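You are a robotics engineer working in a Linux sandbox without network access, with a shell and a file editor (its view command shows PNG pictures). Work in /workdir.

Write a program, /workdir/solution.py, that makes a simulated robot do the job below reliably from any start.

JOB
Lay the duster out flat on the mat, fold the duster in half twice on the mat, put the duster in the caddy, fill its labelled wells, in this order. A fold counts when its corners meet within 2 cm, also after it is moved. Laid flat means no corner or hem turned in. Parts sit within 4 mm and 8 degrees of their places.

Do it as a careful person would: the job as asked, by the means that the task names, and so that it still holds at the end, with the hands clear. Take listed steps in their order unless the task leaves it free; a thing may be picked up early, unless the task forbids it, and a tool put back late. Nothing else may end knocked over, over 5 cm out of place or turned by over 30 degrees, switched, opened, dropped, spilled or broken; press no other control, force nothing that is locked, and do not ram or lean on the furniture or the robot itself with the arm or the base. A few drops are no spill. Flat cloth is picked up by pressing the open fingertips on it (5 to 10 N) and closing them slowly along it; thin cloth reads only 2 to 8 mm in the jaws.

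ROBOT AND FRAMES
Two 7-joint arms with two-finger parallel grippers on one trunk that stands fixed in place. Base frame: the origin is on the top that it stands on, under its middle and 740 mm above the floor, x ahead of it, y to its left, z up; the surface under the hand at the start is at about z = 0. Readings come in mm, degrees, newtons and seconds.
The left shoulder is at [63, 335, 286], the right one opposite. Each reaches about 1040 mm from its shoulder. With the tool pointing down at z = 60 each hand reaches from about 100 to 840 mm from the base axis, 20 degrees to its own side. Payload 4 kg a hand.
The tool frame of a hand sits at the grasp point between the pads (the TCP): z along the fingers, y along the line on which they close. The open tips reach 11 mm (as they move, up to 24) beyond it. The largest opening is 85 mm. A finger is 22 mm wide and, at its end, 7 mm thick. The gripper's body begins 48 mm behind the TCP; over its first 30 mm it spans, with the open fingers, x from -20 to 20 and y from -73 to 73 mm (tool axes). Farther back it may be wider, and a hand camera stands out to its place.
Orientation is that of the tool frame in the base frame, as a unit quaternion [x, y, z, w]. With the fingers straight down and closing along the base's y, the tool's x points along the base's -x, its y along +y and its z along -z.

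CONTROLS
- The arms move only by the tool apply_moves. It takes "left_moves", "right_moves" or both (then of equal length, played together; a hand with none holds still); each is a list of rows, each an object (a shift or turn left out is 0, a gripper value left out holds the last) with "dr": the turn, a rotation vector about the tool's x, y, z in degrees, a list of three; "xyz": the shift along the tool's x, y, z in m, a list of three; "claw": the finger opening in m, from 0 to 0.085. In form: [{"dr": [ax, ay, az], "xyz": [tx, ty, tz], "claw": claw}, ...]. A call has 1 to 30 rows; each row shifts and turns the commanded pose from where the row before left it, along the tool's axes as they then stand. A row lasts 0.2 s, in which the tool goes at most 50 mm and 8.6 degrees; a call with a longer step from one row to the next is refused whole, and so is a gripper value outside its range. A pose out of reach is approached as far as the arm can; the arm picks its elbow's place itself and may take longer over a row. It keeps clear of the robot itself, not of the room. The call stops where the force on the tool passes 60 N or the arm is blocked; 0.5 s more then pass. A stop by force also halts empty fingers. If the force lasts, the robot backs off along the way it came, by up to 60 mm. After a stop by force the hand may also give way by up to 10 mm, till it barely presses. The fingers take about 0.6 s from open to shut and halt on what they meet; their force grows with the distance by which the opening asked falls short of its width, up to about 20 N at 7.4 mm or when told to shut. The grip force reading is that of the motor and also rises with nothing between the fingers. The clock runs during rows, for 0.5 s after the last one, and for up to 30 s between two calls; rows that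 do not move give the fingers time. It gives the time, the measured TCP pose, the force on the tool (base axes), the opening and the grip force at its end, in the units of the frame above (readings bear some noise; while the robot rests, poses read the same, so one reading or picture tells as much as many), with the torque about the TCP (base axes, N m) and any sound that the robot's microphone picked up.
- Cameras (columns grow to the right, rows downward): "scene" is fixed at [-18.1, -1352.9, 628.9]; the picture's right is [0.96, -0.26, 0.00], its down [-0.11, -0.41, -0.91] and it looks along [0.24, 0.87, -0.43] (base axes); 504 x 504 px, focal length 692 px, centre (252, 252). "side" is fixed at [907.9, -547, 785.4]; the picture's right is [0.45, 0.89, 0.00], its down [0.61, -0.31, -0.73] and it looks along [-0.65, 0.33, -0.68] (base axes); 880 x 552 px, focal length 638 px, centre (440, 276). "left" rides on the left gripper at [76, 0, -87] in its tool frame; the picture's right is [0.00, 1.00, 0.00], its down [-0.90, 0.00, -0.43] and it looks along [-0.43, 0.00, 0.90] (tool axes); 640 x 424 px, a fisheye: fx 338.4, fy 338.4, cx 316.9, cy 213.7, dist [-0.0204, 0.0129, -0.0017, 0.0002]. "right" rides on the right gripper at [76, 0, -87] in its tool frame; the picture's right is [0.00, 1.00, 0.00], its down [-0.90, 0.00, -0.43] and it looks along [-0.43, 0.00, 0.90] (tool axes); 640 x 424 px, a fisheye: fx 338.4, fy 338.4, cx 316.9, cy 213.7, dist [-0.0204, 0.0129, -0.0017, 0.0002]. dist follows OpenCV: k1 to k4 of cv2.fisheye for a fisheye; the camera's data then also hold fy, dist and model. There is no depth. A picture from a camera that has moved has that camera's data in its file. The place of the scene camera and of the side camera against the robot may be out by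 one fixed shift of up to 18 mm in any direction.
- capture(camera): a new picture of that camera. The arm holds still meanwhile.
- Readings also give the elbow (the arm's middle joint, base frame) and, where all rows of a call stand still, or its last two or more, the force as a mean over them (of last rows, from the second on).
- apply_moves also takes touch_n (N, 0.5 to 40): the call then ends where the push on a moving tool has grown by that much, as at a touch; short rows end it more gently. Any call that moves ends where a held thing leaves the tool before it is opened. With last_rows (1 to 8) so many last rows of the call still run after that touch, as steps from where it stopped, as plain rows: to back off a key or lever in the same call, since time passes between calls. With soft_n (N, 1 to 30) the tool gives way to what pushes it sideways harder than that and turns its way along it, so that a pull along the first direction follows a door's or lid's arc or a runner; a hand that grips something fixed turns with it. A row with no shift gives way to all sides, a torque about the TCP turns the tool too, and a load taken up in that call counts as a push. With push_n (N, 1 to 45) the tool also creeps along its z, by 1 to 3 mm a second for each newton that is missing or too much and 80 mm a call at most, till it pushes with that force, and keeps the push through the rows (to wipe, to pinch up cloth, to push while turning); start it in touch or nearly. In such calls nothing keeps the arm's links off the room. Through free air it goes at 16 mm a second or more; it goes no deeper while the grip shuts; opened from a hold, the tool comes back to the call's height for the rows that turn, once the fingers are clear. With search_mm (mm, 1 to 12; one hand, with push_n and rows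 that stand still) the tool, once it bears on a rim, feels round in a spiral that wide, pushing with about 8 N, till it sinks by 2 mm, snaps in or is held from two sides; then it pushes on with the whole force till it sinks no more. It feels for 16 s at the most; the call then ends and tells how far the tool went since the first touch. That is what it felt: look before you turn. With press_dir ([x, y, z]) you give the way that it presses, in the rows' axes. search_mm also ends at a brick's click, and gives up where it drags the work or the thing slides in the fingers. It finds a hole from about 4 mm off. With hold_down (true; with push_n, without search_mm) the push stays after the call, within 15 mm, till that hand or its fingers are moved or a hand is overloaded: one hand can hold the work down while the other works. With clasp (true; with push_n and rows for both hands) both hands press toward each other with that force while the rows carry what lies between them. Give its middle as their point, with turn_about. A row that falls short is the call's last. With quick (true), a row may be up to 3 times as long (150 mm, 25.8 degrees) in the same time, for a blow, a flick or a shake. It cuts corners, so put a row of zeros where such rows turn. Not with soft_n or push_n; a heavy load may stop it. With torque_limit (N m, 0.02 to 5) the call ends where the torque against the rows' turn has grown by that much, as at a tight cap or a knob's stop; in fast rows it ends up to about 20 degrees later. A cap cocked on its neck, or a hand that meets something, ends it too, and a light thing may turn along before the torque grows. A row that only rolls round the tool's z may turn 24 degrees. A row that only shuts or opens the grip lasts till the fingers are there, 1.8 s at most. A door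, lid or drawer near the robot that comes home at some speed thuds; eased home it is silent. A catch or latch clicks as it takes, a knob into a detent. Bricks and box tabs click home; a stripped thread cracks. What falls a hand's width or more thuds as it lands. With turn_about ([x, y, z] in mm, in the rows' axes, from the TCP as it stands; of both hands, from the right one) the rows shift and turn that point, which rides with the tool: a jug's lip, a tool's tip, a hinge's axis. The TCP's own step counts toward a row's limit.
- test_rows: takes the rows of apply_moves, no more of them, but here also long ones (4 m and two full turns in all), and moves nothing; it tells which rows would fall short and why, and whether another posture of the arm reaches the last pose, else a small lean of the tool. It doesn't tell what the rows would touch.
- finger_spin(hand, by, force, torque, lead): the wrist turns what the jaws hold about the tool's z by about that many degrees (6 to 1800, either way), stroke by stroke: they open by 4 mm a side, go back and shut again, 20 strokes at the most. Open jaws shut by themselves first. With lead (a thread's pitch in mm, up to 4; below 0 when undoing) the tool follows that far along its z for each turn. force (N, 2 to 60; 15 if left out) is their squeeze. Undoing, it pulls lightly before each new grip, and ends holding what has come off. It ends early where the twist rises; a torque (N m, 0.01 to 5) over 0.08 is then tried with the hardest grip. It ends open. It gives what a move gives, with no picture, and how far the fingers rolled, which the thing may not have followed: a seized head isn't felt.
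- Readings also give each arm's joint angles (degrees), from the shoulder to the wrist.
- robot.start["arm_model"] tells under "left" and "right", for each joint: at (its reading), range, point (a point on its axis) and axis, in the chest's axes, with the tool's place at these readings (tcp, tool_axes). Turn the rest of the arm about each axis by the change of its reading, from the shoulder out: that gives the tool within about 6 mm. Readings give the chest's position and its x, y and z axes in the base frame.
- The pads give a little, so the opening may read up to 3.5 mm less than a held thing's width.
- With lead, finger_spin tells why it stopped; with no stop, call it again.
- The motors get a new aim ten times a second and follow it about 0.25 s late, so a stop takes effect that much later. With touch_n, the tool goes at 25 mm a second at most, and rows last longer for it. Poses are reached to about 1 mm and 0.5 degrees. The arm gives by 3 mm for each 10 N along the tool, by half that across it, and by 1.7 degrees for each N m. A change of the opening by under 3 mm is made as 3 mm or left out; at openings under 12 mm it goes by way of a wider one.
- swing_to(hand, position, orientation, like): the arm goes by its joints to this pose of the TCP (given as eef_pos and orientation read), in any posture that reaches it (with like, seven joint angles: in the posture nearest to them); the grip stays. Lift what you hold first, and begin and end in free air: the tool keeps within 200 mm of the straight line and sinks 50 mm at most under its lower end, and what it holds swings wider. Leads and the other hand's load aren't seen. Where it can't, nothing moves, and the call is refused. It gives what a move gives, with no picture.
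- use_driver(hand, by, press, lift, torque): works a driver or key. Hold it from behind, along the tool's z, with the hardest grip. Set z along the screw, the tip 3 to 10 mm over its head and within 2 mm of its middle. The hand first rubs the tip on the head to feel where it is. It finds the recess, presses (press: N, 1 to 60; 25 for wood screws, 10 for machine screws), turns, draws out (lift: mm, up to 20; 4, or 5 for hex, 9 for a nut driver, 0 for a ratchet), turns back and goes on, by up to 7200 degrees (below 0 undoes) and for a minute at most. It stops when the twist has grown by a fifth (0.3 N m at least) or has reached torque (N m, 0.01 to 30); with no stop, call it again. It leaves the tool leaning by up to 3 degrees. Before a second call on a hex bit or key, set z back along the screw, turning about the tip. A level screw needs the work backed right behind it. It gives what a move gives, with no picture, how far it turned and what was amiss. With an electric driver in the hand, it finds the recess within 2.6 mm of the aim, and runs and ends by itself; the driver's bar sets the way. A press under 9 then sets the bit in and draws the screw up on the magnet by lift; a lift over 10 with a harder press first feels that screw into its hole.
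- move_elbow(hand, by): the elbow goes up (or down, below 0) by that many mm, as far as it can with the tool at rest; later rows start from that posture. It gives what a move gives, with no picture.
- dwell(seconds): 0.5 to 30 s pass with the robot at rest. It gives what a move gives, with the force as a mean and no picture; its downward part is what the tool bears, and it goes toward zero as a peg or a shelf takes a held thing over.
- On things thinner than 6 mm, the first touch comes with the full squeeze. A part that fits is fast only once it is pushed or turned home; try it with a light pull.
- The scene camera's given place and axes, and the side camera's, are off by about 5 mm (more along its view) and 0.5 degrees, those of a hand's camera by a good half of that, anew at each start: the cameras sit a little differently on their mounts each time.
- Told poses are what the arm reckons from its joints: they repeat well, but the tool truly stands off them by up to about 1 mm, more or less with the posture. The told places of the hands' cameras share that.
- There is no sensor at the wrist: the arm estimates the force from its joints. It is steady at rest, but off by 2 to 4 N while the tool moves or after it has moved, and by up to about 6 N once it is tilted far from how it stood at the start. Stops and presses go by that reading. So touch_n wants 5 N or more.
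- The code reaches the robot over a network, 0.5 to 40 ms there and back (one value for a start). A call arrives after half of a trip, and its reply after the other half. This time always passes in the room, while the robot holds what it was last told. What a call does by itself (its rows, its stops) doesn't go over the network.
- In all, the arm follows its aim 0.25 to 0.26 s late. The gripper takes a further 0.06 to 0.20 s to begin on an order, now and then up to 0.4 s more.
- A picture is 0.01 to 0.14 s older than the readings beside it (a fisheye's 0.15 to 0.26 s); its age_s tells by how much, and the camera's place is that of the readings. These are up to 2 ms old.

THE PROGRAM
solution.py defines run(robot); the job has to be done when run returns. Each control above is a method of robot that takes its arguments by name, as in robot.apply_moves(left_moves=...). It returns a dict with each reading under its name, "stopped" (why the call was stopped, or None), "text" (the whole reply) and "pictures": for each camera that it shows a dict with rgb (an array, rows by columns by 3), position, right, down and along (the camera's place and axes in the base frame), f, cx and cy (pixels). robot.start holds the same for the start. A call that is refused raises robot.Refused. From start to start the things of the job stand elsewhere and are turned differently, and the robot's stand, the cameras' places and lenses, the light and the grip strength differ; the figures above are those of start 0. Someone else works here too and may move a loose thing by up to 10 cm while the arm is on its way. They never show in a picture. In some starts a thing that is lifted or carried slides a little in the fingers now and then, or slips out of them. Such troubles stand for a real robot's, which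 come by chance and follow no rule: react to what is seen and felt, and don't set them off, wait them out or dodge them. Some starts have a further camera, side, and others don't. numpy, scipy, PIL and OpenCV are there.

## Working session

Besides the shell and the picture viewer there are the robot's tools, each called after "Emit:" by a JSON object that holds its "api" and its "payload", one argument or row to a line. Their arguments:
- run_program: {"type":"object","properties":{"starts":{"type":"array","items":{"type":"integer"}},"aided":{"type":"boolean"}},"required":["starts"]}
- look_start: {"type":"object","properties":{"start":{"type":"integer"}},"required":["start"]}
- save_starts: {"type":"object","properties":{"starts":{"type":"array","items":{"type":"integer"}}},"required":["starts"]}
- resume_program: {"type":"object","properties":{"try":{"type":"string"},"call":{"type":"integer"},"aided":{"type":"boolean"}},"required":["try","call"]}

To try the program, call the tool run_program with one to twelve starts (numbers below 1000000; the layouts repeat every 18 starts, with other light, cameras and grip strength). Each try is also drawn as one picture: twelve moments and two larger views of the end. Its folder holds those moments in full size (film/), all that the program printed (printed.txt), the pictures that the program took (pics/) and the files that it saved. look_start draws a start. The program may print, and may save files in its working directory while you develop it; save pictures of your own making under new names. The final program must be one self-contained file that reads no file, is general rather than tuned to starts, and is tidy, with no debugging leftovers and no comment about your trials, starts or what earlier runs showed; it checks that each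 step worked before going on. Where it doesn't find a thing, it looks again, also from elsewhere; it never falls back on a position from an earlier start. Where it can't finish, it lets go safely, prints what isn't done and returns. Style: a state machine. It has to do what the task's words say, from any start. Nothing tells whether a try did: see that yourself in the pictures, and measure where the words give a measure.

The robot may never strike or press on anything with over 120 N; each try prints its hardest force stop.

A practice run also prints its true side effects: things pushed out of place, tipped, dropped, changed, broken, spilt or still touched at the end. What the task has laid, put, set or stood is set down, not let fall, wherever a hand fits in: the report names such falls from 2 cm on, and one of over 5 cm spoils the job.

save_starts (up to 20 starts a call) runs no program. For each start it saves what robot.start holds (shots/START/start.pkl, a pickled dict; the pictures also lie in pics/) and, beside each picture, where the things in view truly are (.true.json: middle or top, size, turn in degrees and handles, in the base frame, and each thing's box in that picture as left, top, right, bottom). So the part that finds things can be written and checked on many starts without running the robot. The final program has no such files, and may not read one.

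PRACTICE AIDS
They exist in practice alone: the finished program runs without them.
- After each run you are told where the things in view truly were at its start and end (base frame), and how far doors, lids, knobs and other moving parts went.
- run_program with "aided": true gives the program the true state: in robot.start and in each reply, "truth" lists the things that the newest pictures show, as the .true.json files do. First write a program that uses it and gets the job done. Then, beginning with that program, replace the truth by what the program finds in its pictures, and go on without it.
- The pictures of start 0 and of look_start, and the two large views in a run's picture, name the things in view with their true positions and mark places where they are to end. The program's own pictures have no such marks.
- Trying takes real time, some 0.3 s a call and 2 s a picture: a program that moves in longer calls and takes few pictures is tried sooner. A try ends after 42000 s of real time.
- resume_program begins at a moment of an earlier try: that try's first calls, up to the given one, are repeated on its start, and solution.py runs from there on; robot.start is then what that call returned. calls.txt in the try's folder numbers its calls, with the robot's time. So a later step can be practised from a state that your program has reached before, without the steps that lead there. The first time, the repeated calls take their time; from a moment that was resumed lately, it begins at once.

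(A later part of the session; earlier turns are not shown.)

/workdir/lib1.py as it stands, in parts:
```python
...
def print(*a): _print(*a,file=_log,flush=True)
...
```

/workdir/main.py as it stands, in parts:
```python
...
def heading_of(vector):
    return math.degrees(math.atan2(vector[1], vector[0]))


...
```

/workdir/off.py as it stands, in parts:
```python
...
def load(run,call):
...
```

```bash
cd /workdir && awk '/== park after call 121/,/== park after call 147/' runs/155_start57/log.txt | cut -c1-170; awk '/== park after call 27/,/== park after call 53/' runs/155_start1018/log.txt | cut -c1-170; cat off.py
```

```text
== park after call 121 rt=182 cpu=19
#122 t=224.1 ap r [528.6 254.6 152.4] F=[-0.6  0.7  0. ] gap=85.3 J=[ 8 48 11 63 -8 70 33] 
     > right joints allow a turn about the tool's z of: [230.0, -170.0]
#123 capture right own [[491, -186, 12], [677, -107, 5], [619, 43, 5], [397, -6, 5]] D 297/297 open 0.35 top 55.0
   standing 52 [516.2 210.1   0. ] 0 0.58
#124 t=225.1 ap r [515.7 206.8 155. ] F=[-1.3  1.8  0.6] gap=72.4 J=[ 6 41 10 75 -8 65 36] 
     > right joints allow a turn about the tool's z of: [240.0, -180.0]
#125 t=230.0 ap r [517.7 207.9  46.6] F=[-1.9  1.6 -1. ] gap=72.4 J=[  6  50  10  80 -10  50  38] 
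     > right joints allow a turn about the tool's z of: [250.0, -180.0]
#126 t=230.8 ap r [516.  206.8  45.9] F=[ 0.4  2.1 -2.4] gap=72.4 J=[  7  50  10  80 -10  51  37] 
     > right joints allow a turn about the tool's z of: [250.0, -180.0]
#127 t=232.6 ap r [516.1 207.4  46.2] F=[0.5 3.2 0.8] gap=52.4 J=[  7  50  10  80 -10  51  37] 
     > right joints allow a turn about the tool's z of: [250.0, -180.0]
#128 capture right own [[491, -186, 12], [677, -107, 5], [619, 43, 5], [397, -6, 5]] D 297/297 open 0.35 top 55.0
   held 52 [ 1.4  0.  46.5] was [ 0.5  0.  46.2] tilt -0.1
#129 t=234.9 ap r [590.5 263.1  63.8] F=[-1.2  1.2 -0.9] gap=52.4 J=[  4  60  10  53 -10  68  36] 
     > right joints allow a turn about the tool's z of: [230.0, -160.0]
#130 capture right own [[491, -186, 12], [677, -107, 5], [619, 43, 5], [397, -6, 5]] D 297/297 open 0.35 top 55.0
      true polish tin [591.8 262.3  41. ] tilt 0
   held 52 [ 0.9  0.  46.5] was [ 0.5  0.  46.2] tilt 0.0
#131 t=236.5 ap r [589.7 263.8  46.8] F=[0.1 0.8 0.4] gap=52.4 J=[  3  61  10  54 -10  66  37] 
     > right joints allow a turn about the tool's z of: [230.0, -160.0]
#132 t=238.6 ap r [590.  264.   46.2] F=[0.2 2.6 3.9] gap=52.4 J=[  3  61  10  54 -10  66  37] 
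     > right joints allow a turn about the tool's z of: [230.0, -160.0]
#133 t=239.9 ap r [590.  264.   46.1] F=[0.1 2.5 3.3] gap=70.5 J=[  3  61  10  54 -10  66  37] 
     > right joints allow a turn about the tool's z of: [230.0, -160.0]
#134 t=241.2 ap r [590.2 263.6 154.8] F=[ 0.1  0.1 -0.3] gap=70.5 J=[ 3 55 10 46 -8 79 35] 
     > right joints allow a turn about the tool's z of: [230.0, -150.0]
== park after call 134 rt=197 cpu=20
#135 t=244.2 ap r [490.2 339.3 168.5] F=[ 0.1 -0.1  0.3] gap=85.3 J=[ -1  57 -14  42  -4  84 100] 
     > right joints allow a turn about the tool's z of: [290.0, -80.0]
#136 capture right own [[491, -186, 12], [677, -107, 5], [619, 43, 5], [397, -6, 5]] D 297/297 open 0.35 top 55.0
      true polish tin [591.1 263.   23. ] tilt 0
   lying 26 [518.  325.2  13. ] 150 0.75
#137 t=245.7 ap r [491.7 337.6 167.3] F=[0.4 1.1 0. ] gap=46.4 J=[ -1  58 -13  42  -5  84 100] 
     > right joints allow a turn about the tool's z of: [290.0, -80.0]
#138 t=251.8 ap r [491.2 338.6  28.9] F=[-0.9  1.2  0.4] gap=46.4 J=[ -1  65 -12  52  -5  66 103] 
     > right joints allow a turn about the tool's z of: [300.0, -90.0]
#139 t=252.5 ap r [492.  337.7  29.4] F=[0.1 0.1 0.2] gap=46.4 J=[ -2  65 -13  52  -5  66 104] 
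     > right joints allow a turn about the tool's z of: [300.0, -90.0]
#140 t=253.8 ap r [491.9 337.8  29.6] F=[ 0.  -0.1  0.3] gap=26.5 J=[ -2  65 -13  52  -5  66 104] 
     > right joints allow a turn about the tool's z of: [300.0, -90.0]
#141 capture right own [[491, -186, 12], [677, -107, 5], [619, 43, 5], [397, -6, 5]] D 297/297 open 0.35 top 55.0
   held 26 [-33.1   0.    7.7] was [-33.5  -0.    7.5] tilt 2.7
#142 t=259.4 ap r [514.4 263.5  48. ] F=[ 0.3 -0.3  1.2] gap=26.5 J=[ -7  64 -16  51   3  77 134] 
     > right joints allow a turn about the tool's z of: [340.0, -50.0]
#143 capture right own [[491, -186, 12], [677, -107, 5], [619, 43, 5], [397, -6, 5]] D 297/297 open 0.35 top 55.0
      true round brush [490.7 261.6  32. ] tilt 90
   held 26 [-33.    0.    6.4] was [-33.5  -0.    7.5] tilt 5.9
#144 t=261.0 ap r [513.5 264.3  29.9] F=[-0.   0.3  0.5] gap=26.5 J=[ -7  66 -16  50   3  76 135] 
     > right joints allow a turn about the tool's z of: [340.0, -50.0]
#145 t=263.2 ap r [513.6 264.7  29.2] F=[ 0.1 -1.1  4.5] gap=26.5 J=[ -7  66 -16  50   3  76 135] 
     > right joints allow a turn about the tool's z of: [340.0, -50.0]
#146 t=264.7 ap r [513.4 264.5  29.1] F=[ 1.3  0.9 -1.3] gap=44.3 J=[ -7  66 -16  50   3  76 135] 
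     > right joints allow a turn about the tool's z of: [340.0, -50.0]
#147 t=266.2 ap r [512.6 264.1 151.9] F=[-1.  -0.8  0. ] gap=44.3 J=[ -6  59 -17  43   3  90 133] 
     > right joints allow a turn about the tool's z of: [330.0, -50.0]
== park after call 147 rt=220 cpu=23
== park after call 27 rt=46 cpu=8
#28 t=53.6 ap r [292.1 124.5 154.6] F=[-0.8  1.1  1.2] gap=84.8 J=[  3  20 -18 115   9  46  -9] 
     > right joints allow a turn about the tool's z of: [240.0, -250.0]
#29 capture right own [[372, -64, 12], [572, -93, 5], [600, 67, 5], [385, 141, 5]] D 299/299 open 0.34 top 55.0
   standing 52 [270.7  79.7   0. ] 0 0.69
#30 t=54.7 ap r [267.9  78.6 154.8] F=[0.7 0.3 0.7] gap=72.0 J=[  2  14 -19 124   7  43  -7] 
     > right joints allow a turn about the tool's z of: [250.0, -260.0]
#31 t=59.6 ap r [267.9  78.8  46.5] F=[ 0.6 -0.8  1.7] gap=72.0 J=[  9  30 -11 131  16  20 -16] 
     > right joints allow a turn about the tool's z of: [250.0, -250.0]
#32 t=60.3 ap r [269.   78.6  45.1] F=[ 0.8 -0.4  1.7] gap=72.0 J=[  9  30 -10 131  16  20 -16] 
     > right joints allow a turn about the tool's z of: [250.0, -250.0]
#33 t=61.7 ap r [268.8  79.2  46.2] F=[-0.1 -1.1  5.7] gap=52.8 J=[  9  30 -11 131  16  19 -16] 
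     > right joints allow a turn about the tool's z of: [250.0, -250.0]
#34 capture right own [[372, -64, 12], [572, -93, 5], [600, 67, 5], [385, 141, 5]] D 299/299 open 0.34 top 55.0
   held 52 [ 0.2  0.  46.2] was [-1.  -0.  46.2] tilt -1.0
#35 t=67.4 ap r [587.8 287.7  62.7] F=[-0.1 -0.6  0.3] gap=52.8 J=[ -4  63 -14  47  13  70  10] 
     > right joints allow a turn about the tool's z of: [210.0, -180.0]
#36 capture right own [[372, -64, 12], [572, -93, 5], [600, 67, 5], [385, 141, 5]] D 299/299 open 0.34 top 55.0
      true polish tin [587.6 287.8  39. ] tilt 0
   held 52 [-0.2  0.  46.5] was [-1.  -0.  46.2] tilt -0.6
#37 t=69.0 ap r [588.4 289.1  46.5] F=[-0.5 -0.2  0.1] gap=52.8 J=[ -3  64 -13  48  13  68  10] 
     > right joints allow a turn about the tool's z of: [210.0, -180.0]
#38 t=71.1 ap r [588.6 289.5  46.4] F=[-0.8 -1.   3.9] gap=52.8 J=[ -3  64 -13  48  13  68  10] 
     > right joints allow a turn about the tool's z of: [210.0, -180.0]
#39 t=72.8 ap r [588.5 289.5  46.4] F=[-0.4 -0.3  0.9] gap=70.8 J=[ -3  64 -13  48  13  68  10] 
     > right joints allow a turn about the tool's z of: [210.0, -180.0]
#40 t=74.3 ap r [588.  289.  152.3] F=[0.4 0.1 1.1] gap=70.8 J=[ -3  59 -14  40  12  81  11] 
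     > right joints allow a turn about the tool's z of: [200.0, -170.0]
== park after call 40 rt=63 cpu=9
#41 t=77.5 ap r [343.9  95.1 170.5] F=[-0.1  1.1  1.6] gap=85.2 J=[ -5  21   0 111 -18  55 -58] 
     > right joints allow a turn about the tool's z of: [170.0, -330.0]
#42 capture right own [[372, -64, 12], [572, -93, 5], [600, 67, 5], [385, 141, 5]] D 299/299 open 0.34 top 55.0
      true polish tin [588.3 289.9  23. ] tilt 0
   lying 30 [262.3 141.4  15. ] -28 0.81
#43 t=78.7 ap r [300.3 118.6 169.4] F=[-1.1  0.2  2.2] gap=50.5 J=[  1  20  -2 113 -18  53 -63] 
     > right joints allow a turn about the tool's z of: [170.0, -330.0]
#44 t=84.8 ap r [301.7 119.6  29.1] F=[-0.1  0.2  2.9] gap=50.5 J=[ -3  38  -8 120 -24  28 -54] 
     > right joints allow a turn about the tool's z of: [160.0, -320.0]
#45 t=85.5 ap r [301.6 118.6  29.1] F=[-0.   0.1  3. ] gap=50.5 J=[ -3  38  -8 120 -24  28 -54] 
     > right joints allow a turn about the tool's z of: [160.0, -320.0]
#46 t=86.9 ap r [301.4 118.7  29.2] F=[-0.   0.3  2.4] gap=28.5 J=[ -3  38  -8 121 -24  27 -54] 
     > right joints allow a turn about the tool's z of: [160.0, -320.0]
#47 capture right own [[372, -64, 12], [572, -93, 5], [600, 67, 5], [385, 141, 5]] D 299/299 open 0.34 top 55.0
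   held 30 [-41.3   0.   27.5] was [-40.9   0.   26.4] tilt -1.7
#48 t=95.2 ap r [455.4 305.6  63.9] F=[-2.4 -1.7 -0.7] gap=28.5 J=[  11   71  -27  120  143   96 -164] 
     > right joints allow a turn about the tool's z of: [60.0, -220.0]
#49 capture right own [[372, -64, 12], [572, -93, 5], [600, 67, 5], [385, 141, 5]] D 299/299 open 0.34 top 55.0
      true grease stick [467.4 313.2  57. ] tilt 1
   held 30 [-41.    0.   27.7] was [-40.9   0.   26.4] tilt -1.5
#50 t=96.8 ap r [455.6 305.1  47.5] F=[-1.7 -1.6  0.9] gap=28.5 J=[  12   73  -27  118  144   96 -165] 
     > right joints allow a turn about the tool's z of: [60.0, -210.0]
#51 t=99.0 ap r [456.4 304.6  46.9] F=[-2.7 -2.3  4.6] gap=28.5 J=[  12   73  -26  118  144   97 -165] 
     > right joints allow a turn about the tool's z of: [60.0, -210.0]
#52 t=100.7 ap r [456.3 304.6  46.8] F=[-2.1 -1.6  0.9] gap=48.5 J=[  12   73  -26  118  144   96 -165] 
     > right joints allow a turn about the tool's z of: [60.0, -210.0]
#53 t=102.1 ap r [455.9 304.8 152.1] F=[-1.3 -0.7 -0.3] gap=48.5 J=[   9   58  -32  124  137   90 -157] 
     > right joints allow a turn about the tool's z of: [60.0, -320.0]
== park after call 53 rt=85 cpu=10
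== park after call 275 rt=319 cpu=23
#276 t=404.5 ap r [313.2 -39.2 154.4] F=[ 0.9 -1.3  0.9] gap=85.2 J=[ -4  13   2 126   0  51   1] 
     > right joints allow a turn about the tool's z of: [270.0, -270.0]
#277 capture right own [[372, -64, 12], [572, -93, 5], [600, 67, 5], [385, 141, 5]] D 299/299 open 0.34 top 55.0
      true tool oil dropper [275.1 -70.   54. ] tilt 0
   standing 35 [277.  -70.3   0. ] 0 0.65
#278 t=405.6 ap r [273.  -71.3 155.4] F=[-0.   0.4  1. ] gap=55.2 J=[ -4   7   1 134   0  49  -1] 
     > right joints allow a turn about the tool's z of: [180.0, -180.0]
#279 t=409.8 ap r [274.9 -71.3  61.2] F=[ 0.7 -0.4  1.4] gap=55.2 J=[ -4  24   1 142  -1  25   1] 
     > right joints allow a turn about the tool's z of: [280.0, -280.0]
#280 t=410.5 ap r [274.4 -71.3  62.3] F=[ 0.5 -0.4  1.6] gap=55.2 J=[ -4  24   1 142  -1  25   1] 
     > right joints allow a turn about the tool's z of: [280.0, -280.0]
#281 t=411.9 ap r [274.3 -71.2  62.3] F=[ 0.5 -0.5  1.7] gap=36.0 J=[ -5  24   1 142  -1  24   2] 
     > right joints allow a turn about the tool's z of: [280.0, -280.0]
#282 capture right own [[372, -64, 12], [572, -93, 5], [600, 67, 5], [385, 141, 5]] D 299/299 open 0.34 top 55.0
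   held 35 [11.2  0.  61.7] was [10.6  0.  61.4] tilt -0.6
#283 t=413.5 ap r [275.2 -71.3  80.6] F=[ 0.4 -0.1 -0.4] gap=36.0 J=[ -4  20   1 140   0  30   1] 
     > right joints allow a turn about the tool's z of: [280.0, -280.0]
#284 capture right own [[372, -64, 12], [572, -93, 5], [600, 67, 5], [385, 141, 5]] D 299/299 open 0.34 top 55.0
      true tool oil dropper [275.8 -70.7  72. ] tilt 0
   held 35 [11.3  0.  62. ] was [10.6  0.  61.4] tilt -0.6
#285 t=415.1 ap r [275.3 -71.1  63.5] F=[ 0.3 -0.8  1.4] gap=36.0 J=[ -5  23   1 142  -1  25   1] 
     > right joints allow a turn about the tool's z of: [280.0, -280.0]
#286 t=417.3 ap r [275.2 -71.   62.2] F=[ 0.3 -0.6  2.5] gap=36.0 J=[ -5  24   1 142  -1  25   1] 
     > right joints allow a turn about the tool's z of: [280.0, -280.0]
#287 t=418.6 ap r [275.3 -71.   61.3] F=[ 0.6 -0.1  2.4] gap=53.5 J=[ -5  24   1 142  -1  24   1] 
     > right joints allow a turn about the tool's z of: [280.0, -280.0]
#288 t=419.9 ap r [275.  -71.3 156.4] F=[-0.   0.8  0.1] gap=53.5 J=[ -4   6   1 134   0  49   1] 
     > right joints allow a turn about the tool's z of: [180.0, -180.0]
== park after call 288 rt=331 cpu=24
#289 t=421.1 ap r [312.8 -39.2 153.8] F=[ 0.7 -0.1  1.2] gap=85.2 J=[ -4  13   1 126   0  51   1] 
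     > right joints allow a turn about the tool's z of: [270.0, -270.0]
#290 capture right own [[372, -64, 12], [572, -93, 5], [600, 67, 5], [385, 141, 5]] D 299/299 open 0.34 top 55.0
      true tool oil dropper [275.8 -70.7  54. ] tilt 0
   standing 35 [277.3 -70.7   0. ] 0 0.64
#291 t=422.4 ap r [274.5 -72.5 155.4] F=[0.5 0.4 2.8] gap=55.2 J=[ -4   7   1 134   0  49   0] 
     > right joints allow a turn about the tool's z of: [180.0, -180.0]
#292 t=426.6 ap r [274.6 -70.9  62.1] F=[0.  0.  1.7] gap=55.2 J=[ -4  24   1 142  -1  25   1] 
     > right joints allow a turn about the tool's z of: [280.0, -280.0]
#293 t=427.3 ap r [274.6 -72.1  62. ] F=[0.  0.  1.1] gap=55.2 J=[ -5  24   1 142  -1  25   1] 
     > right joints allow a turn about the tool's z of: [280.0, -280.0]
#294 t=428.6 ap r [274.6 -72.1  62.1] F=[ 0.2 -0.1  1.4] gap=36.0 J=[ -5  24   1 142  -1  25   1] 
     > right joints allow a turn about the tool's z of: [280.0, -280.0]
#295 capture right own [[372, -64, 12], [572, -93, 5], [600, 67, 5], [385, 141, 5]] D 299/299 open 0.34 top 55.0
   held 35 [12.5  0.  62.4] was [11.1 -0.  61.1] tilt -1.1
#296 t=430.3 ap r [275.  -71.2  79.7] F=[-0.8 -0.  -0.3] gap=36.0 J=[ -5  20   1 140  -1  30   1] 
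     > right joints allow a turn about the tool's z of: [280.0, -280.0]
#297 capture right own [[372, -64, 12], [572, -93, 5], [600, 67, 5], [385, 141, 5]] D 299/299 open 0.34 top 55.0
      true tool oil dropper [276.5 -70.   72. ] tilt 0
   held 35 [12.6  0.  62.8] was [11.1 -0.  61.1] tilt -1.1
#298 t=431.9 ap r [275.3 -70.6  62.9] F=[ 0.  -0.4  1.9] gap=36.0 J=[ -5  24   1 141  -1  25   1] 
     > right joints allow a turn about the tool's z of: [280.0, -280.0]
#299 t=434.1 ap r [275.1 -70.8  62. ] F=[-0.7 -0.6  5.9] gap=36.0 J=[ -5  24   1 142  -1  25   1] 
     > right joints allow a turn about the tool's z of: [280.0, -280.0]
#300 t=435.6 ap r [275.2 -70.7  62. ] F=[-0.3 -0.7  2.7] gap=53.5 J=[ -5  24   1 142  -1  25   1] 
     > right joints allow a turn about the tool's z of: [280.0, -280.0]
#301 t=436.9 ap r [274.8 -70.6 154.6] F=[ 0.1 -0.1  1.1] gap=53.5 J=[ -4   7   1 134   0  49   0] 
     > right joints allow a turn about the tool's z of: [180.0, -180.0]
== park after call 301 rt=344 cpu=25
#302 t=438.1 ap r [313.4 -39.6 153.7] F=[0.3 0.  1.9] gap=85.2 J=[ -4  13   2 126   0  51   1] 
     > right joints allow a turn about the tool's z of: [270.0, -270.0]
#303 capture right own [[372, -64, 12], [572, -93, 5], [600, 67, 5], [385, 141, 5]] D 299/299 open 0.34 top 55.0
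      true tool oil dropper [277.2 -69.3  54. ] tilt 0
   standing 35 [278.1 -68.8   0. ] 0 0.65
#304 t=439.2 ap r [275.4 -70.1 155.9] F=[0.7 0.8 0.9] gap=55.2 J=[ -4   7   1 134   0  49   1] 
     > right joints allow a turn about the tool's z of: [180.0, -180.0]
#305 t=443.4 ap r [275.4 -70.2  62.5] F=[-0.6 -0.1  1.6] gap=55.2 J=[ -4  24   1 141  -1  25   1] 
     > right joints allow a turn about the tool's z of: [280.0, -280.0]
#306 t=444.2 ap r [274.9 -69.9  61.6] F=[0.6 0.3 1.2] gap=55.2 J=[ -4  24   1 142  -1  24   1] 
     > right joints allow a turn about the tool's z of: [280.0, -280.0]
#307 t=445.3 ap r [274.9 -70.1  61.7] F=[0.2 0.2 1.3] gap=36.0 J=[ -4  24   1 142  -1  24   1] 
     > right joints allow a turn about the tool's z of: [280.0, -280.0]
#308 capture right own [[372, -64, 12], [572, -93, 5], [600, 67, 5], [385, 141, 5]] D 299/299 open 0.34 top 55.0
   held 35 [12.7  0.  61.5] was [11.  -0.  60.7] tilt -1.1
#309 t=447.1 ap r [274.6 -47.2  79.7] F=[-0.1 -0.5  0.6] gap=36.0 J=[ -1  21   0 138  -2  31  -2] 
     > right joints allow a turn about the tool's z of: [270.0, -280.0]
#310 capture right own [[372, -64, 12], [572, -93, 5], [600, 67, 5], [385, 141, 5]] D 299/299 open 0.34 top 55.0
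      true tool oil dropper [276.5 -46.   72. ] tilt 0
   held 35 [12.1  0.  61.2] was [11.  -0.  60.7] tilt -0.6
#311 t=448.8 ap r [275.7 -46.9  62.8] F=[ 0.4 -0.1  1.3] gap=36.0 J=[ -1  24   0 139  -2  27  -2] 
     > right joints allow a turn about the tool's z of: [270.0, -280.0]
#312 t=450.9 ap r [275.6 -46.7  61.7] F=[-0.1 -0.1  4.8] gap=36.0 J=[ -1  25   0 139  -2  26  -2] 
     > right joints allow a turn about the tool's z of: [270.0, -280.0]
#313 t=452.7 ap r [275.5 -46.8  61.7] F=[ 0.4 -0.1  1.7] gap=53.5 J=[ -1  25   0 139  -2  26  -2] 
     > right joints allow a turn about the tool's z of: [270.0, -280.0]
#314 t=454.0 ap r [275.3 -48.2 154.7] F=[ 0.8 -0.2  0.8] gap=53.5 J=[ -1   8   1 132  -1  49  -3] 
     > right joints allow a turn about the tool's z of: [180.0, -280.0]
== park after call 314 rt=357 cpu=26
#315 t=455.2 ap r [310.5 -10.5 154.6] F=[-0.   1.1  0.6] gap=85.2 J=[  0  15   0 124   0  52   0] 
     > right joints allow a turn about the tool's z of: [270.0, -270.0]
#316 capture right own [[372, -64, 12], [572, -93, 5], [600, 67, 5], [385, 141, 5]] D 299/299 open 0.34 top 55.0
      true tool oil dropper [277.2 -45.3  54. ] tilt 0
   standing 35 [279. -46.   0.] 0 0.6
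#317 t=456.7 ap r [276.4 -47.4 154.9] F=[0.4 0.1 1.1] gap=55.2 J=[ -1   9   0 131   0  50   1] 
     > right joints allow a turn about the tool's z of: [180.0, -180.0]
#318 t=461.0 ap r [276.5 -47.4  62.9] F=[-0.4  0.6  1.4] gap=55.2 J=[ -1  24   0 139   0  27   0] 
     > right joints allow a turn about the tool's z of: [280.0, -280.0]
#319 t=461.7 ap r [276.3 -47.4  61.5] F=[0.2 0.1 1.6] gap=55.2 J=[ -1  25   0 139   0  27   0] 
     > right joints allow a turn about the tool's z of: [280.0, -280.0]
#320 t=463.0 ap r [276.4 -47.3  61.7] F=[ 0.3 -0.1  1.7] gap=35.5 J=[ -1  25   0 139   0  27   0] 
     > right joints allow a turn about the tool's z of: [280.0, -280.0]
#321 capture right own [[372, -64, 12], [572, -93, 5], [600, 67, 5], [385, 141, 5]] D 299/299 open 0.34 top 55.0
   held 35 [12.   0.  61.7] was [10.7 -0.  60.8] tilt -1.0
#322 t=464.7 ap r [275.1 -46.8  79.2] F=[0.5 0.2 0.7] gap=35.5 J=[  0  21   0 138   0  31   0] 
     > right joints allow a turn about the tool's z of: [280.0, -280.0]
#323 capture right own [[372, -64, 12], [572, -93, 5], [600, 67, 5], [385, 141, 5]] D 299/299 open 0.34 top 55.0
      true tool oil dropper [275.8 -45.3  71. ] tilt 0
   held 35 [11.5  0.  61.4] was [10.7 -0.  60.8] tilt -0.6
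#324 t=466.3 ap r [275.5 -47.5  62.5] F=[0.8 0.4 0.5] gap=35.5 J=[ -1  25   0 139   0  27   0] 
     > right joints allow a turn about the tool's z of: [280.0, -280.0]
#325 t=468.4 ap r [275.4 -47.4  61.7] F=[0.2 0.2 4.1] gap=35.5 J=[  0  25   0 139   0  26   0] 
     > right joints allow a turn about the tool's z of: [280.0, -280.0]
#326 t=469.7 ap r [275.3 -47.4  60.8] F=[0.3 0.3 1.5] gap=53.2 J=[  0  25   0 139   0  26   0] 
     > right joints allow a turn about the tool's z of: [280.0, -280.0]
#327 t=471.1 ap r [275.1 -47.9 155.5] F=[-0.5 -0.2  0.8] gap=53.2 J=[ -1   9   0 132   0  50   0] 
     > right joints allow a turn about the tool's z of: [180.0, -180.0]
Traceback (most recent call last):
  File "solution.py", line 1928, in run
    try: f(robot)
         ~^^^^^^^
  File "solution.py", line 1957, in run
    go('survey',('park',)); tip(); go('recover',('spread',),24)
                                   ~~^^^^^^^^^^^^^^^^^^^^^^^^^^
  File "solution.py", line 1944, in go
    raise SystemError('stuck')
SystemError: stuck

import pickle,numpy as np,types
import main as M
from main import *
def load(run,call):
    import glob
    st,n,(d,fr,model)=pickle.load(open(sorted(glob.glob(f'runs/{run}/state_{call:03d}_*.pkl'))[-1],'rb'))
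    r=types.SimpleNamespace(start=dict(model)); job=Job(r)
    for k,v in d.items():
        if isinstance(v,tuple) and v and isinstance(v[0],str) and v[0]=='obj': o=object.__new__(getattr(M,v[1])); o.__dict__=v[2]; v=o
        setattr(job,k,v)
    job.arms.frame.__dict__=fr
    return job
```

```bash
cd /workdir && cat src/p3_items.py
```

```text
# ---------------------------------------------------------------- the things for the wells

@dataclasses.dataclass(frozen=True)
class Item:
    """A round thing: its size, the height to grip it at and its painted bands."""

    width: float
    height: float
    grip: float
    bands: tuple        # (paint, from, to, radius, whether its upper face shows)
    rings: tuple        # (height, radius) of its ends and of the edges between its colours


ITEMS = {
    "polish": Item(52, 46, 46, (("blue", 6, 46, 26, True),),
                   ((5.5, 25.5), (31, 25.5), (33, 26), (46, 26))),
    "grease": Item(30, 80, 54, (("green", 0, 28, 14, False), ("dark", 61, 80, 15, True)),
                   ((0.5, 14), (29, 14), (58, 14), (61, 15), (80, 15))),
    "brush": Item(26, 106, 66, (("wood", 0, 66, 13, False), ("dark", 79, 106, 12.5, True)),
                  ((0, 13), (66.5, 13), (79.5, 12.6), (104, 12.6))),
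    "oil": Item(35, 108, 62, (("red", 29, 62, 17.5, False), ("red", 75, 89, 7, True)),
                ((0, 17.5), (29, 17.7), (62.5, 17.7), (75, 7), (89, 7))),
}


def unit(vectors):
    return vectors / (np.linalg.norm(vectors, axis=-1, keepdims=True) + 1e-9)


def ring(radius, angles, height):
    return [at(along(angle) * radius, height) for angle in angles]


def facing_frames(view, points, axes):
    """For each axis through a point, axes that run toward the camera, sideways and along it."""
    sight = view.place - points
    front = unit(sight - axes * (sight * axes).sum(-1, keepdims=True))
    return np.stack([front, np.cross(axes, front), axes], 1)


def painted(view, paint, feet, frames, marks):
    """For each pose, the share of the marks that are seen on a paint."""
    return view.sample(view.paints[paint], feet[:, None] + np.array(marks) @ frames, 0.0).mean(1)


def band_contrast(view, band, feet, axes):
    """For each pose, how much more of a band's paint lies inside its outline than around it.

    Also gives the band's apparent size as a weight.
    """
    paint, start, end, radius, capped = band
    sight = view.place - (feet + axes * end)
    distance = np.linalg.norm(sight, axis=-1)
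    facing = (sight * axes).sum(-1) / distance
    share = functools.partial(painted, view, paint, feet, facing_frames(view, feet + axes * end, axes))
    heights = np.linspace(start + 3, end - 2, 4)
    weight = (end - start) * 2 * radius * np.sqrt(1 - np.minimum(facing ** 2, 1))
    total = weight * (share([m for z in heights for m in ring(radius, (-55, -20, 20, 55), z)])
                      - share([m for z in heights for m in ring(radius + 3.5, (-90, 90), z)]))
    if capped:
        face = math.pi * radius ** 2 * np.maximum(facing, 0)
        total += face * (share(ring(radius - 3, range(0, 360, 45), end))
                         - share(ring(radius + 3.5, range(90, 271, 30), end)))
        weight = weight + face
    return total / distance, weight / distance


def likeness(views, item, feet, axes):
    """How well, up to 1, the views show an item with its foot and axis at each of these poses."""
    def overall(shares):
        return (shares.mean(0) + shares.min(0)) / 2

    found = np.array([[band_contrast(view, band, feet, axes) for view in views] for band in item.bands])
    totals, weights = found[:, :, 0], found[:, :, 1]
    return (overall(totals.sum(1) / (weights.sum(1) + 0.1)) + overall(totals / (weights + 0.1)).max(0)) / 2


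def distinctness(views, item, feet, axes):
    """For each pose, how clearly, up to 1, the colour changes across the item's flanks and rings."""
    flanks = [(z, radius) for (low, radius), (high, upper) in zip(item.rings, item.rings[1:])
              if abs(upper - radius) < 2 for z in np.arange(low + 3, high - 1, 8)]
    pairs = ([[mark for z, radius in flanks for mark in ring(radius + off, (-90, 90), z)] for off in (-3, 3)],
             [[mark for z, radius in item.rings for mark in ring(radius, (-40, 0, 40), z + off)] for off in (-4, 4)])
    found = []
    for view, pair in itertools.product(views, pairs):
        frames = facing_frames(view, feet + axes * item.height / 2, axes)
        one, other = (np.log(view.colours(feet[:, None] + np.array(marks) @ frames) + 0.1) for marks in pair)
        found.append(np.nan_to_num(np.tanh(np.linalg.norm(one - other, axis=-1) / 0.6)).mean(1))
    return np.mean(found, 0)


def level_grid(middle, reach, pitch):
    steps = np.arange(-reach, reach + pitch / 2, pitch)
    return np.stack(np.meshgrid(steps, steps, [0.0]), -1).reshape(-1, 3) + middle


def find_standing(views, item, middle, reach, ground):
    """The likeliest foot and axis of an upright item, and its likeness; ground gives the height at places."""
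    for reach, pitch in ((reach, 4.0), (5.0, 0.5)):
        feet = level_grid(middle, reach, pitch)
        feet[:, 2] = ground(feet)
        scores = np.concatenate([likeness(views, item, some, np.tile(UP, (len(some), 1)))
                                 for some in np.array_split(feet, len(feet) // 8000 + 1)])
        near = (scores > scores.max() - 0.03) & (np.linalg.norm(feet - feet[scores.argmax()], axis=1) < 6)
        middle = feet[near].mean(0)
    return middle, UP, scores.max()


def find_lying(views, item, middle, reach, ground):
    """The same for an item that lies on its side."""
    paint, start, end, radius, _ = item.bands[0]
    steps = np.arange(-reach, reach + 1, 4.0)
    cells = np.stack([*np.meshgrid(steps, steps), np.zeros((len(steps),) * 2)], -1) + middle
    cells[..., 2] = ground(cells) + item.width / 2
    seen = np.mean([view.sample(view.paints[paint], cells, 0.0) for view in views], 0)
    blobs = ndimage.gaussian_filter(seen, radius / 8) - ndimage.gaussian_filter(seen, radius / 2)
    centres = cells.reshape(-1, 3)[np.argsort(-blobs, axis=None)[:250]]
    headings = np.arange(0, 360, 12.0)
    for _ in range(2):
        axes = np.repeat([along(heading) for heading in headings], len(centres), 0)
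        feet = np.tile(centres, (len(headings), 1)) - axes * (start + end) / 2
        scores = likeness(views, item, feet, axes) + distinctness(views, item, feet, axes)
        scores -= 0.15 * (ground(feet) != ground(feet + axes * item.height))
        near = (scores > scores.max() - 0.02) & (axes @ axes[scores.argmax()] > 0.95)
        near &= np.linalg.norm(feet - feet[scores.argmax()], axis=1) < 12
        foot, axis = feet[near].mean(0), unit(axes[near].mean(0))
        centres = level_grid(foot + axis * (start + end) / 2, 7, 1.0)
        headings = heading_of(axis) + np.arange(-12, 13, 2.0)
    return foot, axis, likeness(views, item, foot[None], axis[None])[0]


def find_item(views, item, middle, reach, ground):
    """An item's foot and axis, its likeness, and by how much standing or lying leads over the other."""
    poses = [find(views, item, middle, reach, ground) for find in (find_standing, find_lying)]
    standing, lying = (score + distinctness(views, item, foot[None], axis[None])[0] for foot, axis, score in poses)
    lead = standing - lying + (0.35 if item.height < item.width else 0.03)
    return *poses[int(lead < 0)], abs(lead)


def edge_match(view, item, feet, axes, blur):
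    """For each pose of an item that runs up and down in the picture, how well edges lie on its outline."""
    level, upright = (cv2.GaussianBlur(edges, (0, 0), blur) for edges in view.edges)
    frames = facing_frames(view, feet, axes)

    def found(edges, marks):
        return view.sample(edges, feet[:, None] + np.array(marks) @ frames, 0.0).mean(1)

    distance = np.median(np.linalg.norm(np.cross(view.place - feet, axes), axis=-1))
    flank = math.degrees(math.acos(min(0.9, item.width / 2 / distance)))
    sides = [mark for (low, radius), (high, upper) in zip(item.rings, item.rings[1:]) if abs(upper - radius) < 2
             for z in np.arange(low + 2, high - 1, 4) for mark in ring(radius, (-flank, flank), z)]
    total = 2 * found(upright, sides)
    for height, radius in item.rings:
        total += found(level, ring(radius, range(-48, 49, 8), height))
    for sign, (height, radius) in ((-1, item.rings[0]), (1, item.rings[-1])):
        faced = sign * ((view.place - feet - axes * height) * axes).sum(-1) > 0
        total += faced * found(level, ring(radius, range(132, 229, 8), height))
    paint, start, end, radius, _ = item.bands[0]
    within, beyond = (found(view.paints[paint], [mark for z in heights for mark in ring(radius, (-25, 25), z)])
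                      for heights in (np.linspace(start + 3, end - 3, 6), [start - 7, start - 14]))
    aslant = np.linalg.norm(np.cross(unit(view.place - feet - axes * item.grip), axes), axis=-1)
    return (total / (len(item.rings) + 3) + 0.15 * within - 0.3 * beyond) * np.minimum(aslant / 0.2, 1)


def find_held(view, item, pose, hold):
    """How an item sits between the fingers now, given how it sat: its foot and axis in the tool frame."""
    place, rot = pose
    foot, axis = hold
    pivot = foot - axis * (foot @ axis)
    ways = np.array([np.cross([0, 1, 0], axis), -axis])
    best = np.array([0.0, 9.0, 0.0])
    for pitch, counts, blur in ((1.5, (8, 12, 14), 2.2), (0.4, (8, 14, 8), 0.6)):
        ranges = [np.arange(-count, count + 1) * pitch * scale for count, scale in zip(counts, (1, 1, 1.4))]
        changes = np.stack(np.meshgrid(*ranges), -1).reshape(-1, 3) + best
        turns = Rotation.from_euler("y", changes[:, 2:], degrees=True)
        feet, axes = pivot + turns.apply(foot - pivot) + changes[:, :2] @ ways, turns.apply(axis)
        scores = edge_match(view, item, place + rot.apply(feet), rot.apply(axes), blur)
        scores -= (feet * -axes).sum(-1) > item.height + 18
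        chosen = np.argmax(scores - np.abs(changes) @ [0.006, 0.001, 0.002] + 0.015 * np.minimum(changes[:, 1], 0))
        best = changes[chosen]
    return feet[chosen], axes[chosen]


# ---------------------------------------------------------------- room for the hand

def box_points(middle, half):
    axes = [np.linspace(-size, size, int(size / 5) + 2) for size in half]
    grid = np.stack(np.meshgrid(*axes), -1).reshape(-1, 3)
    return grid[np.isclose(np.abs(grid), half).any(1)] + middle


@functools.cache
def hand_points(gap):
    """Points on the outside of a hand, in its tool frame."""
    wrist = [at(along(angle) * 44, z) for angle in range(0, 360, 20) for z in range(-330, -90, 15)]
    fingers = [box_points([0, side * (gap / 2 + 5), -8], [11, 5, 31]) for side in (-1, 1)]
    return np.vstack([*fingers, wrist, box_points([0, 0, -42], [15, 40 + gap / 3, 10]),
                      box_points([0, 0, -76], [20, 64 + gap / 9, 26]), box_points([81, 0, -97], [25, 21, 20]),
                      box_points([58, 0, -128], [22, 8, 22]), box_points([56, 0, -195], [18, 47, 20])])


def item_points(item, foot, axis):
    """Points on the outside of an item."""
    turn = Rotation.align_vectors([axis], [UP])[0]
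    return foot + turn.apply([mark for z in np.linspace(0, item.height, 6)
                              for mark in ring(item.width / 2, range(0, 360, 30), z)])


def room(points, posts, caddy, heap):
    """The least distance of points from upright posts (foot, radius, height), the caddy and the wall.

    heap is how high the duster rises in the caddy's tray.
    """
    def outside(level, above):
        return np.where((level > 0) & (above > 0), np.hypot(level, above), np.maximum(level, above)).min()

    heights = points[:, 2]
    gaps = [outside(np.linalg.norm((points - foot)[:, :2], axis=1) - radius, heights - height)
            for foot, radius, height in posts]
    in_tray = np.abs(caddy.local(points)[:, :2]).max(1) - Caddy.TRAY
    rim = np.maximum(caddy.distance(points), -in_tray)
    return min(*gaps, outside(rim, heights - Caddy.TOP), outside(in_tray, heights - heap),
               WALL - points[:, 1].max())
```

```bash
cd /workdir && awk '/== park after call 147/,/== park after call 173/' runs/155_start57/log.txt | grep -v '>' | cut -c1-130; cat > t1.py <<'E'
from off import *
np.set_printoptions(precision=0,suppress=True)
for run,call in (('155_start1018',275),('155_start57',160),('155_start58',216),('155_start61',231),('155_start59',146),('155_start60',165)):
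    job=load(run,call); print(run,'caddy',job.caddy.middle,round(job.caddy.heading),{k:(v[0],round(heading_of(v[1])) if v[1][2]<.7 else 'up') for k,v in job.places.items()})
E
python t1.py
```

```text
== park after call 147 rt=220 cpu=23
#148 t=268.0 ap r [441.4 261.4 168.5] F=[ 0.9 -0.1 -1.7] gap=84.8 J=[ -1  45 -17  67   6  74 124] 
#149 capture right own [[491, -186, 12], [677, -107, 5], [619, 43, 5], [397, -6, 5]] D 297/297 open 0.35 top 55.0
      true round brush [490.  262.3  13. ] tilt 90
   lying 26 [542.3 267.6  13. ] -180 0.68
#150 t=269.1 ap r [488.  264.6 167.4] F=[-2.1  1.2 -1.7] gap=45.9 J=[ -3  49 -16  58   6  78 127] 
#151 t=275.2 ap r [489.3 265.   28.8] F=[-0.4  1.1  1.6] gap=45.9 J=[ -3  58 -14  66   7  61 127] 
#152 t=276.0 ap r [488.  264.3  28.9] F=[0.1 1.7 1.5] gap=45.9 J=[ -3  58 -14  67   7  61 127] 
#153 t=277.3 ap r [488.  264.3  28.7] F=[ 1.6  0.5 -0.2] gap=26.5 J=[ -3  58 -14  67   7  61 127] 
#154 capture right own [[491, -186, 12], [677, -107, 5], [619, 43, 5], [397, -6, 5]] D 297/297 open 0.35 top 55.0
   held 26 [-56.    0.    8.1] was [-56.    0.    8.1] tilt 0.0
#155 t=280.0 ap r [489.8 263.1  46.8] F=[-1.5  1.1 -2.1] gap=26.5 J=[ -3  57 -15  65   7  64 129] 
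#156 capture right own [[491, -186, 12], [677, -107, 5], [619, 43, 5], [397, -6, 5]] D 297/297 open 0.35 top 55.0
      true round brush [490.7 261.6  31. ] tilt 90
   held 26 [-55.9   0.    7.6] was [-56.    0.    8.1] tilt 0.6
#157 t=281.6 ap r [489.7 262.6  28.9] F=[-1.   1.   2.2] gap=26.5 J=[ -3  58 -15  67   8  60 128] 
#158 t=283.7 ap r [489.9 263.2  28.7] F=[-2.  -0.7  5.2] gap=26.5 J=[ -3  58 -15  67   8  60 128] 
#159 t=285.0 ap r [489.7 263.1  28.4] F=[-1.6 -0.2  2.7] gap=44.0 J=[ -3  58 -15  67   8  60 128] 
#160 t=286.5 ap r [489.5 263.  155.3] F=[ 1.6  2.2 -0.9] gap=44.0 J=[ -4  50 -16  60   7  76 128] 
== park after call 160 rt=235 cpu=25
#161 t=287.7 ap r [441.2 261.5 167.7] F=[ 0.1  1.8 -1.5] gap=84.8 J=[ -2  45 -17  67   6  74 124] 
#162 capture right own [[491, -186, 12], [677, -107, 5], [619, 43, 5], [397, -6, 5]] D 297/297 open 0.35 top 55.0
      true round brush [491.4 262.3  13. ] tilt 90
   lying 26 [543.9 268.2  13. ] -179 0.57
#163 t=288.9 ap r [489.7 263.5 167.4] F=[-0.8  0.8  0.3] gap=45.6 J=[ -4  50 -17  57   7  79 127] 
#164 t=295.0 ap r [490.4 265.   29.5] F=[-1.3  1.5  0.3] gap=45.6 J=[ -3  59 -15  66   8  62 128] 
#165 t=295.7 ap r [491.1 264.1  28. ] F=[-2.8  3.3  0.8] gap=45.6 J=[ -4  59 -15  66   8  62 128] 
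#166 t=297.1 ap r [490.  264.6  28.1] F=[-0.8  1.3 -0.6] gap=26.5 J=[ -3  59 -15  66   8  62 128] 
#167 capture right own [[491, -186, 12], [677, -107, 5], [619, 43, 5], [397, -6, 5]] D 297/297 open 0.35 top 55.0
   held 26 [-55.5   0.    7. ] was [-55.6  -0.    7.6] tilt 0.6
#168 t=299.9 ap r [490.9 262.8  46.7] F=[-0.7  0.1 -1.2] gap=26.5 J=[ -4  57 -15  66   8  63 128] 
#169 capture right own [[491, -186, 12], [677, -107, 5], [619, 43, 5], [397, -6, 5]] D 297/297 open 0.35 top 55.0
      true round brush [491.4 260.9  32. ] tilt 90
   held 26 [-51.8   0.    5.7] was [-55.6  -0.    7.6] tilt -2.7
#170 t=301.5 ap r [490.  263.2  28.2] F=[ 0.4 -0.7  1.9] gap=26.5 J=[ -4  59 -15  66   8  61 128] 
#171 t=303.6 ap r [489.7 263.4  27.8] F=[ 1.9 -0.9  4.6] gap=26.5 J=[ -4  59 -15  66   8  61 128] 
#172 t=304.7 ap r [489.4 263.1  26.3] F=[ 0.2  2.2 -0.4] gap=44.0 J=[ -4  59 -15  66   8  61 128] 
#173 t=306.2 ap r [490.3 262.6 154.9] F=[-1.6  0.1 -0.3] gap=44.0 J=[ -4  50 -17  59   7  77 127] 
== park after call 173 rt=251 cpu=27
155_start1018 caddy [482.  33.   0.] -10 {'polish': (array([590., 291.,   0.]), 'up'), 'grease': (array([470., 314.,   0.]), 'up'), 'brush': (array([398., 315.,   0.]), 'up'), 'oil': (array([277., -70.,  -0.]), 'up')}
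155_start57 caddy [535. -47.   0.] 22 {'polish': (array([590., 267.,   0.]), 'up'), 'grease': (array([445., 313.,   0.]), 'up'), 'brush': (array([544., 268.,  13.]), -178), 'oil': (array([372., 312.,   0.]), 'up')}
155_start58 caddy [ 496. -100.    0.] -11 {'polish': (array([588., 265.,   0.]), 'up'), 'grease': (array([516., 247.,  15.]), 156), 'brush': (array([540., 302.,  13.]), 6), 'oil': (array([377., 310.,   0.]), 'up')}
155_start61 caddy [505. -47.   0.] -1 {'polish': (array([589., 269.,   0.]), 'up'), 'grease': (array([539., 244.,  14.]), 153), 'brush': (array([448., 317.,   0.]), 'up'), 'oil': (array([373., 316.,   0.]), 'up')}
155_start59 caddy [494.   7.   0.] 2 {'polish': (array([566., 265.,   0.]), 'up'), 'grease': (array([427., 408.,  15.]), 20), 'brush': (array([424., 311.,   0.]), 'up'), 'oil': (array([351., 315.,   0.]), 'up')}
155_start60 caddy [492. -88.   0.] 9 {'polish': (array([590., 264.,   0.]), 'up'), 'grease': (array([397., 267.,   0.]), 'up'), 'brush': (array([536., 431.,  13.]), -7), 'oil': (array([447., 316.,   0.]), 'up')}
```

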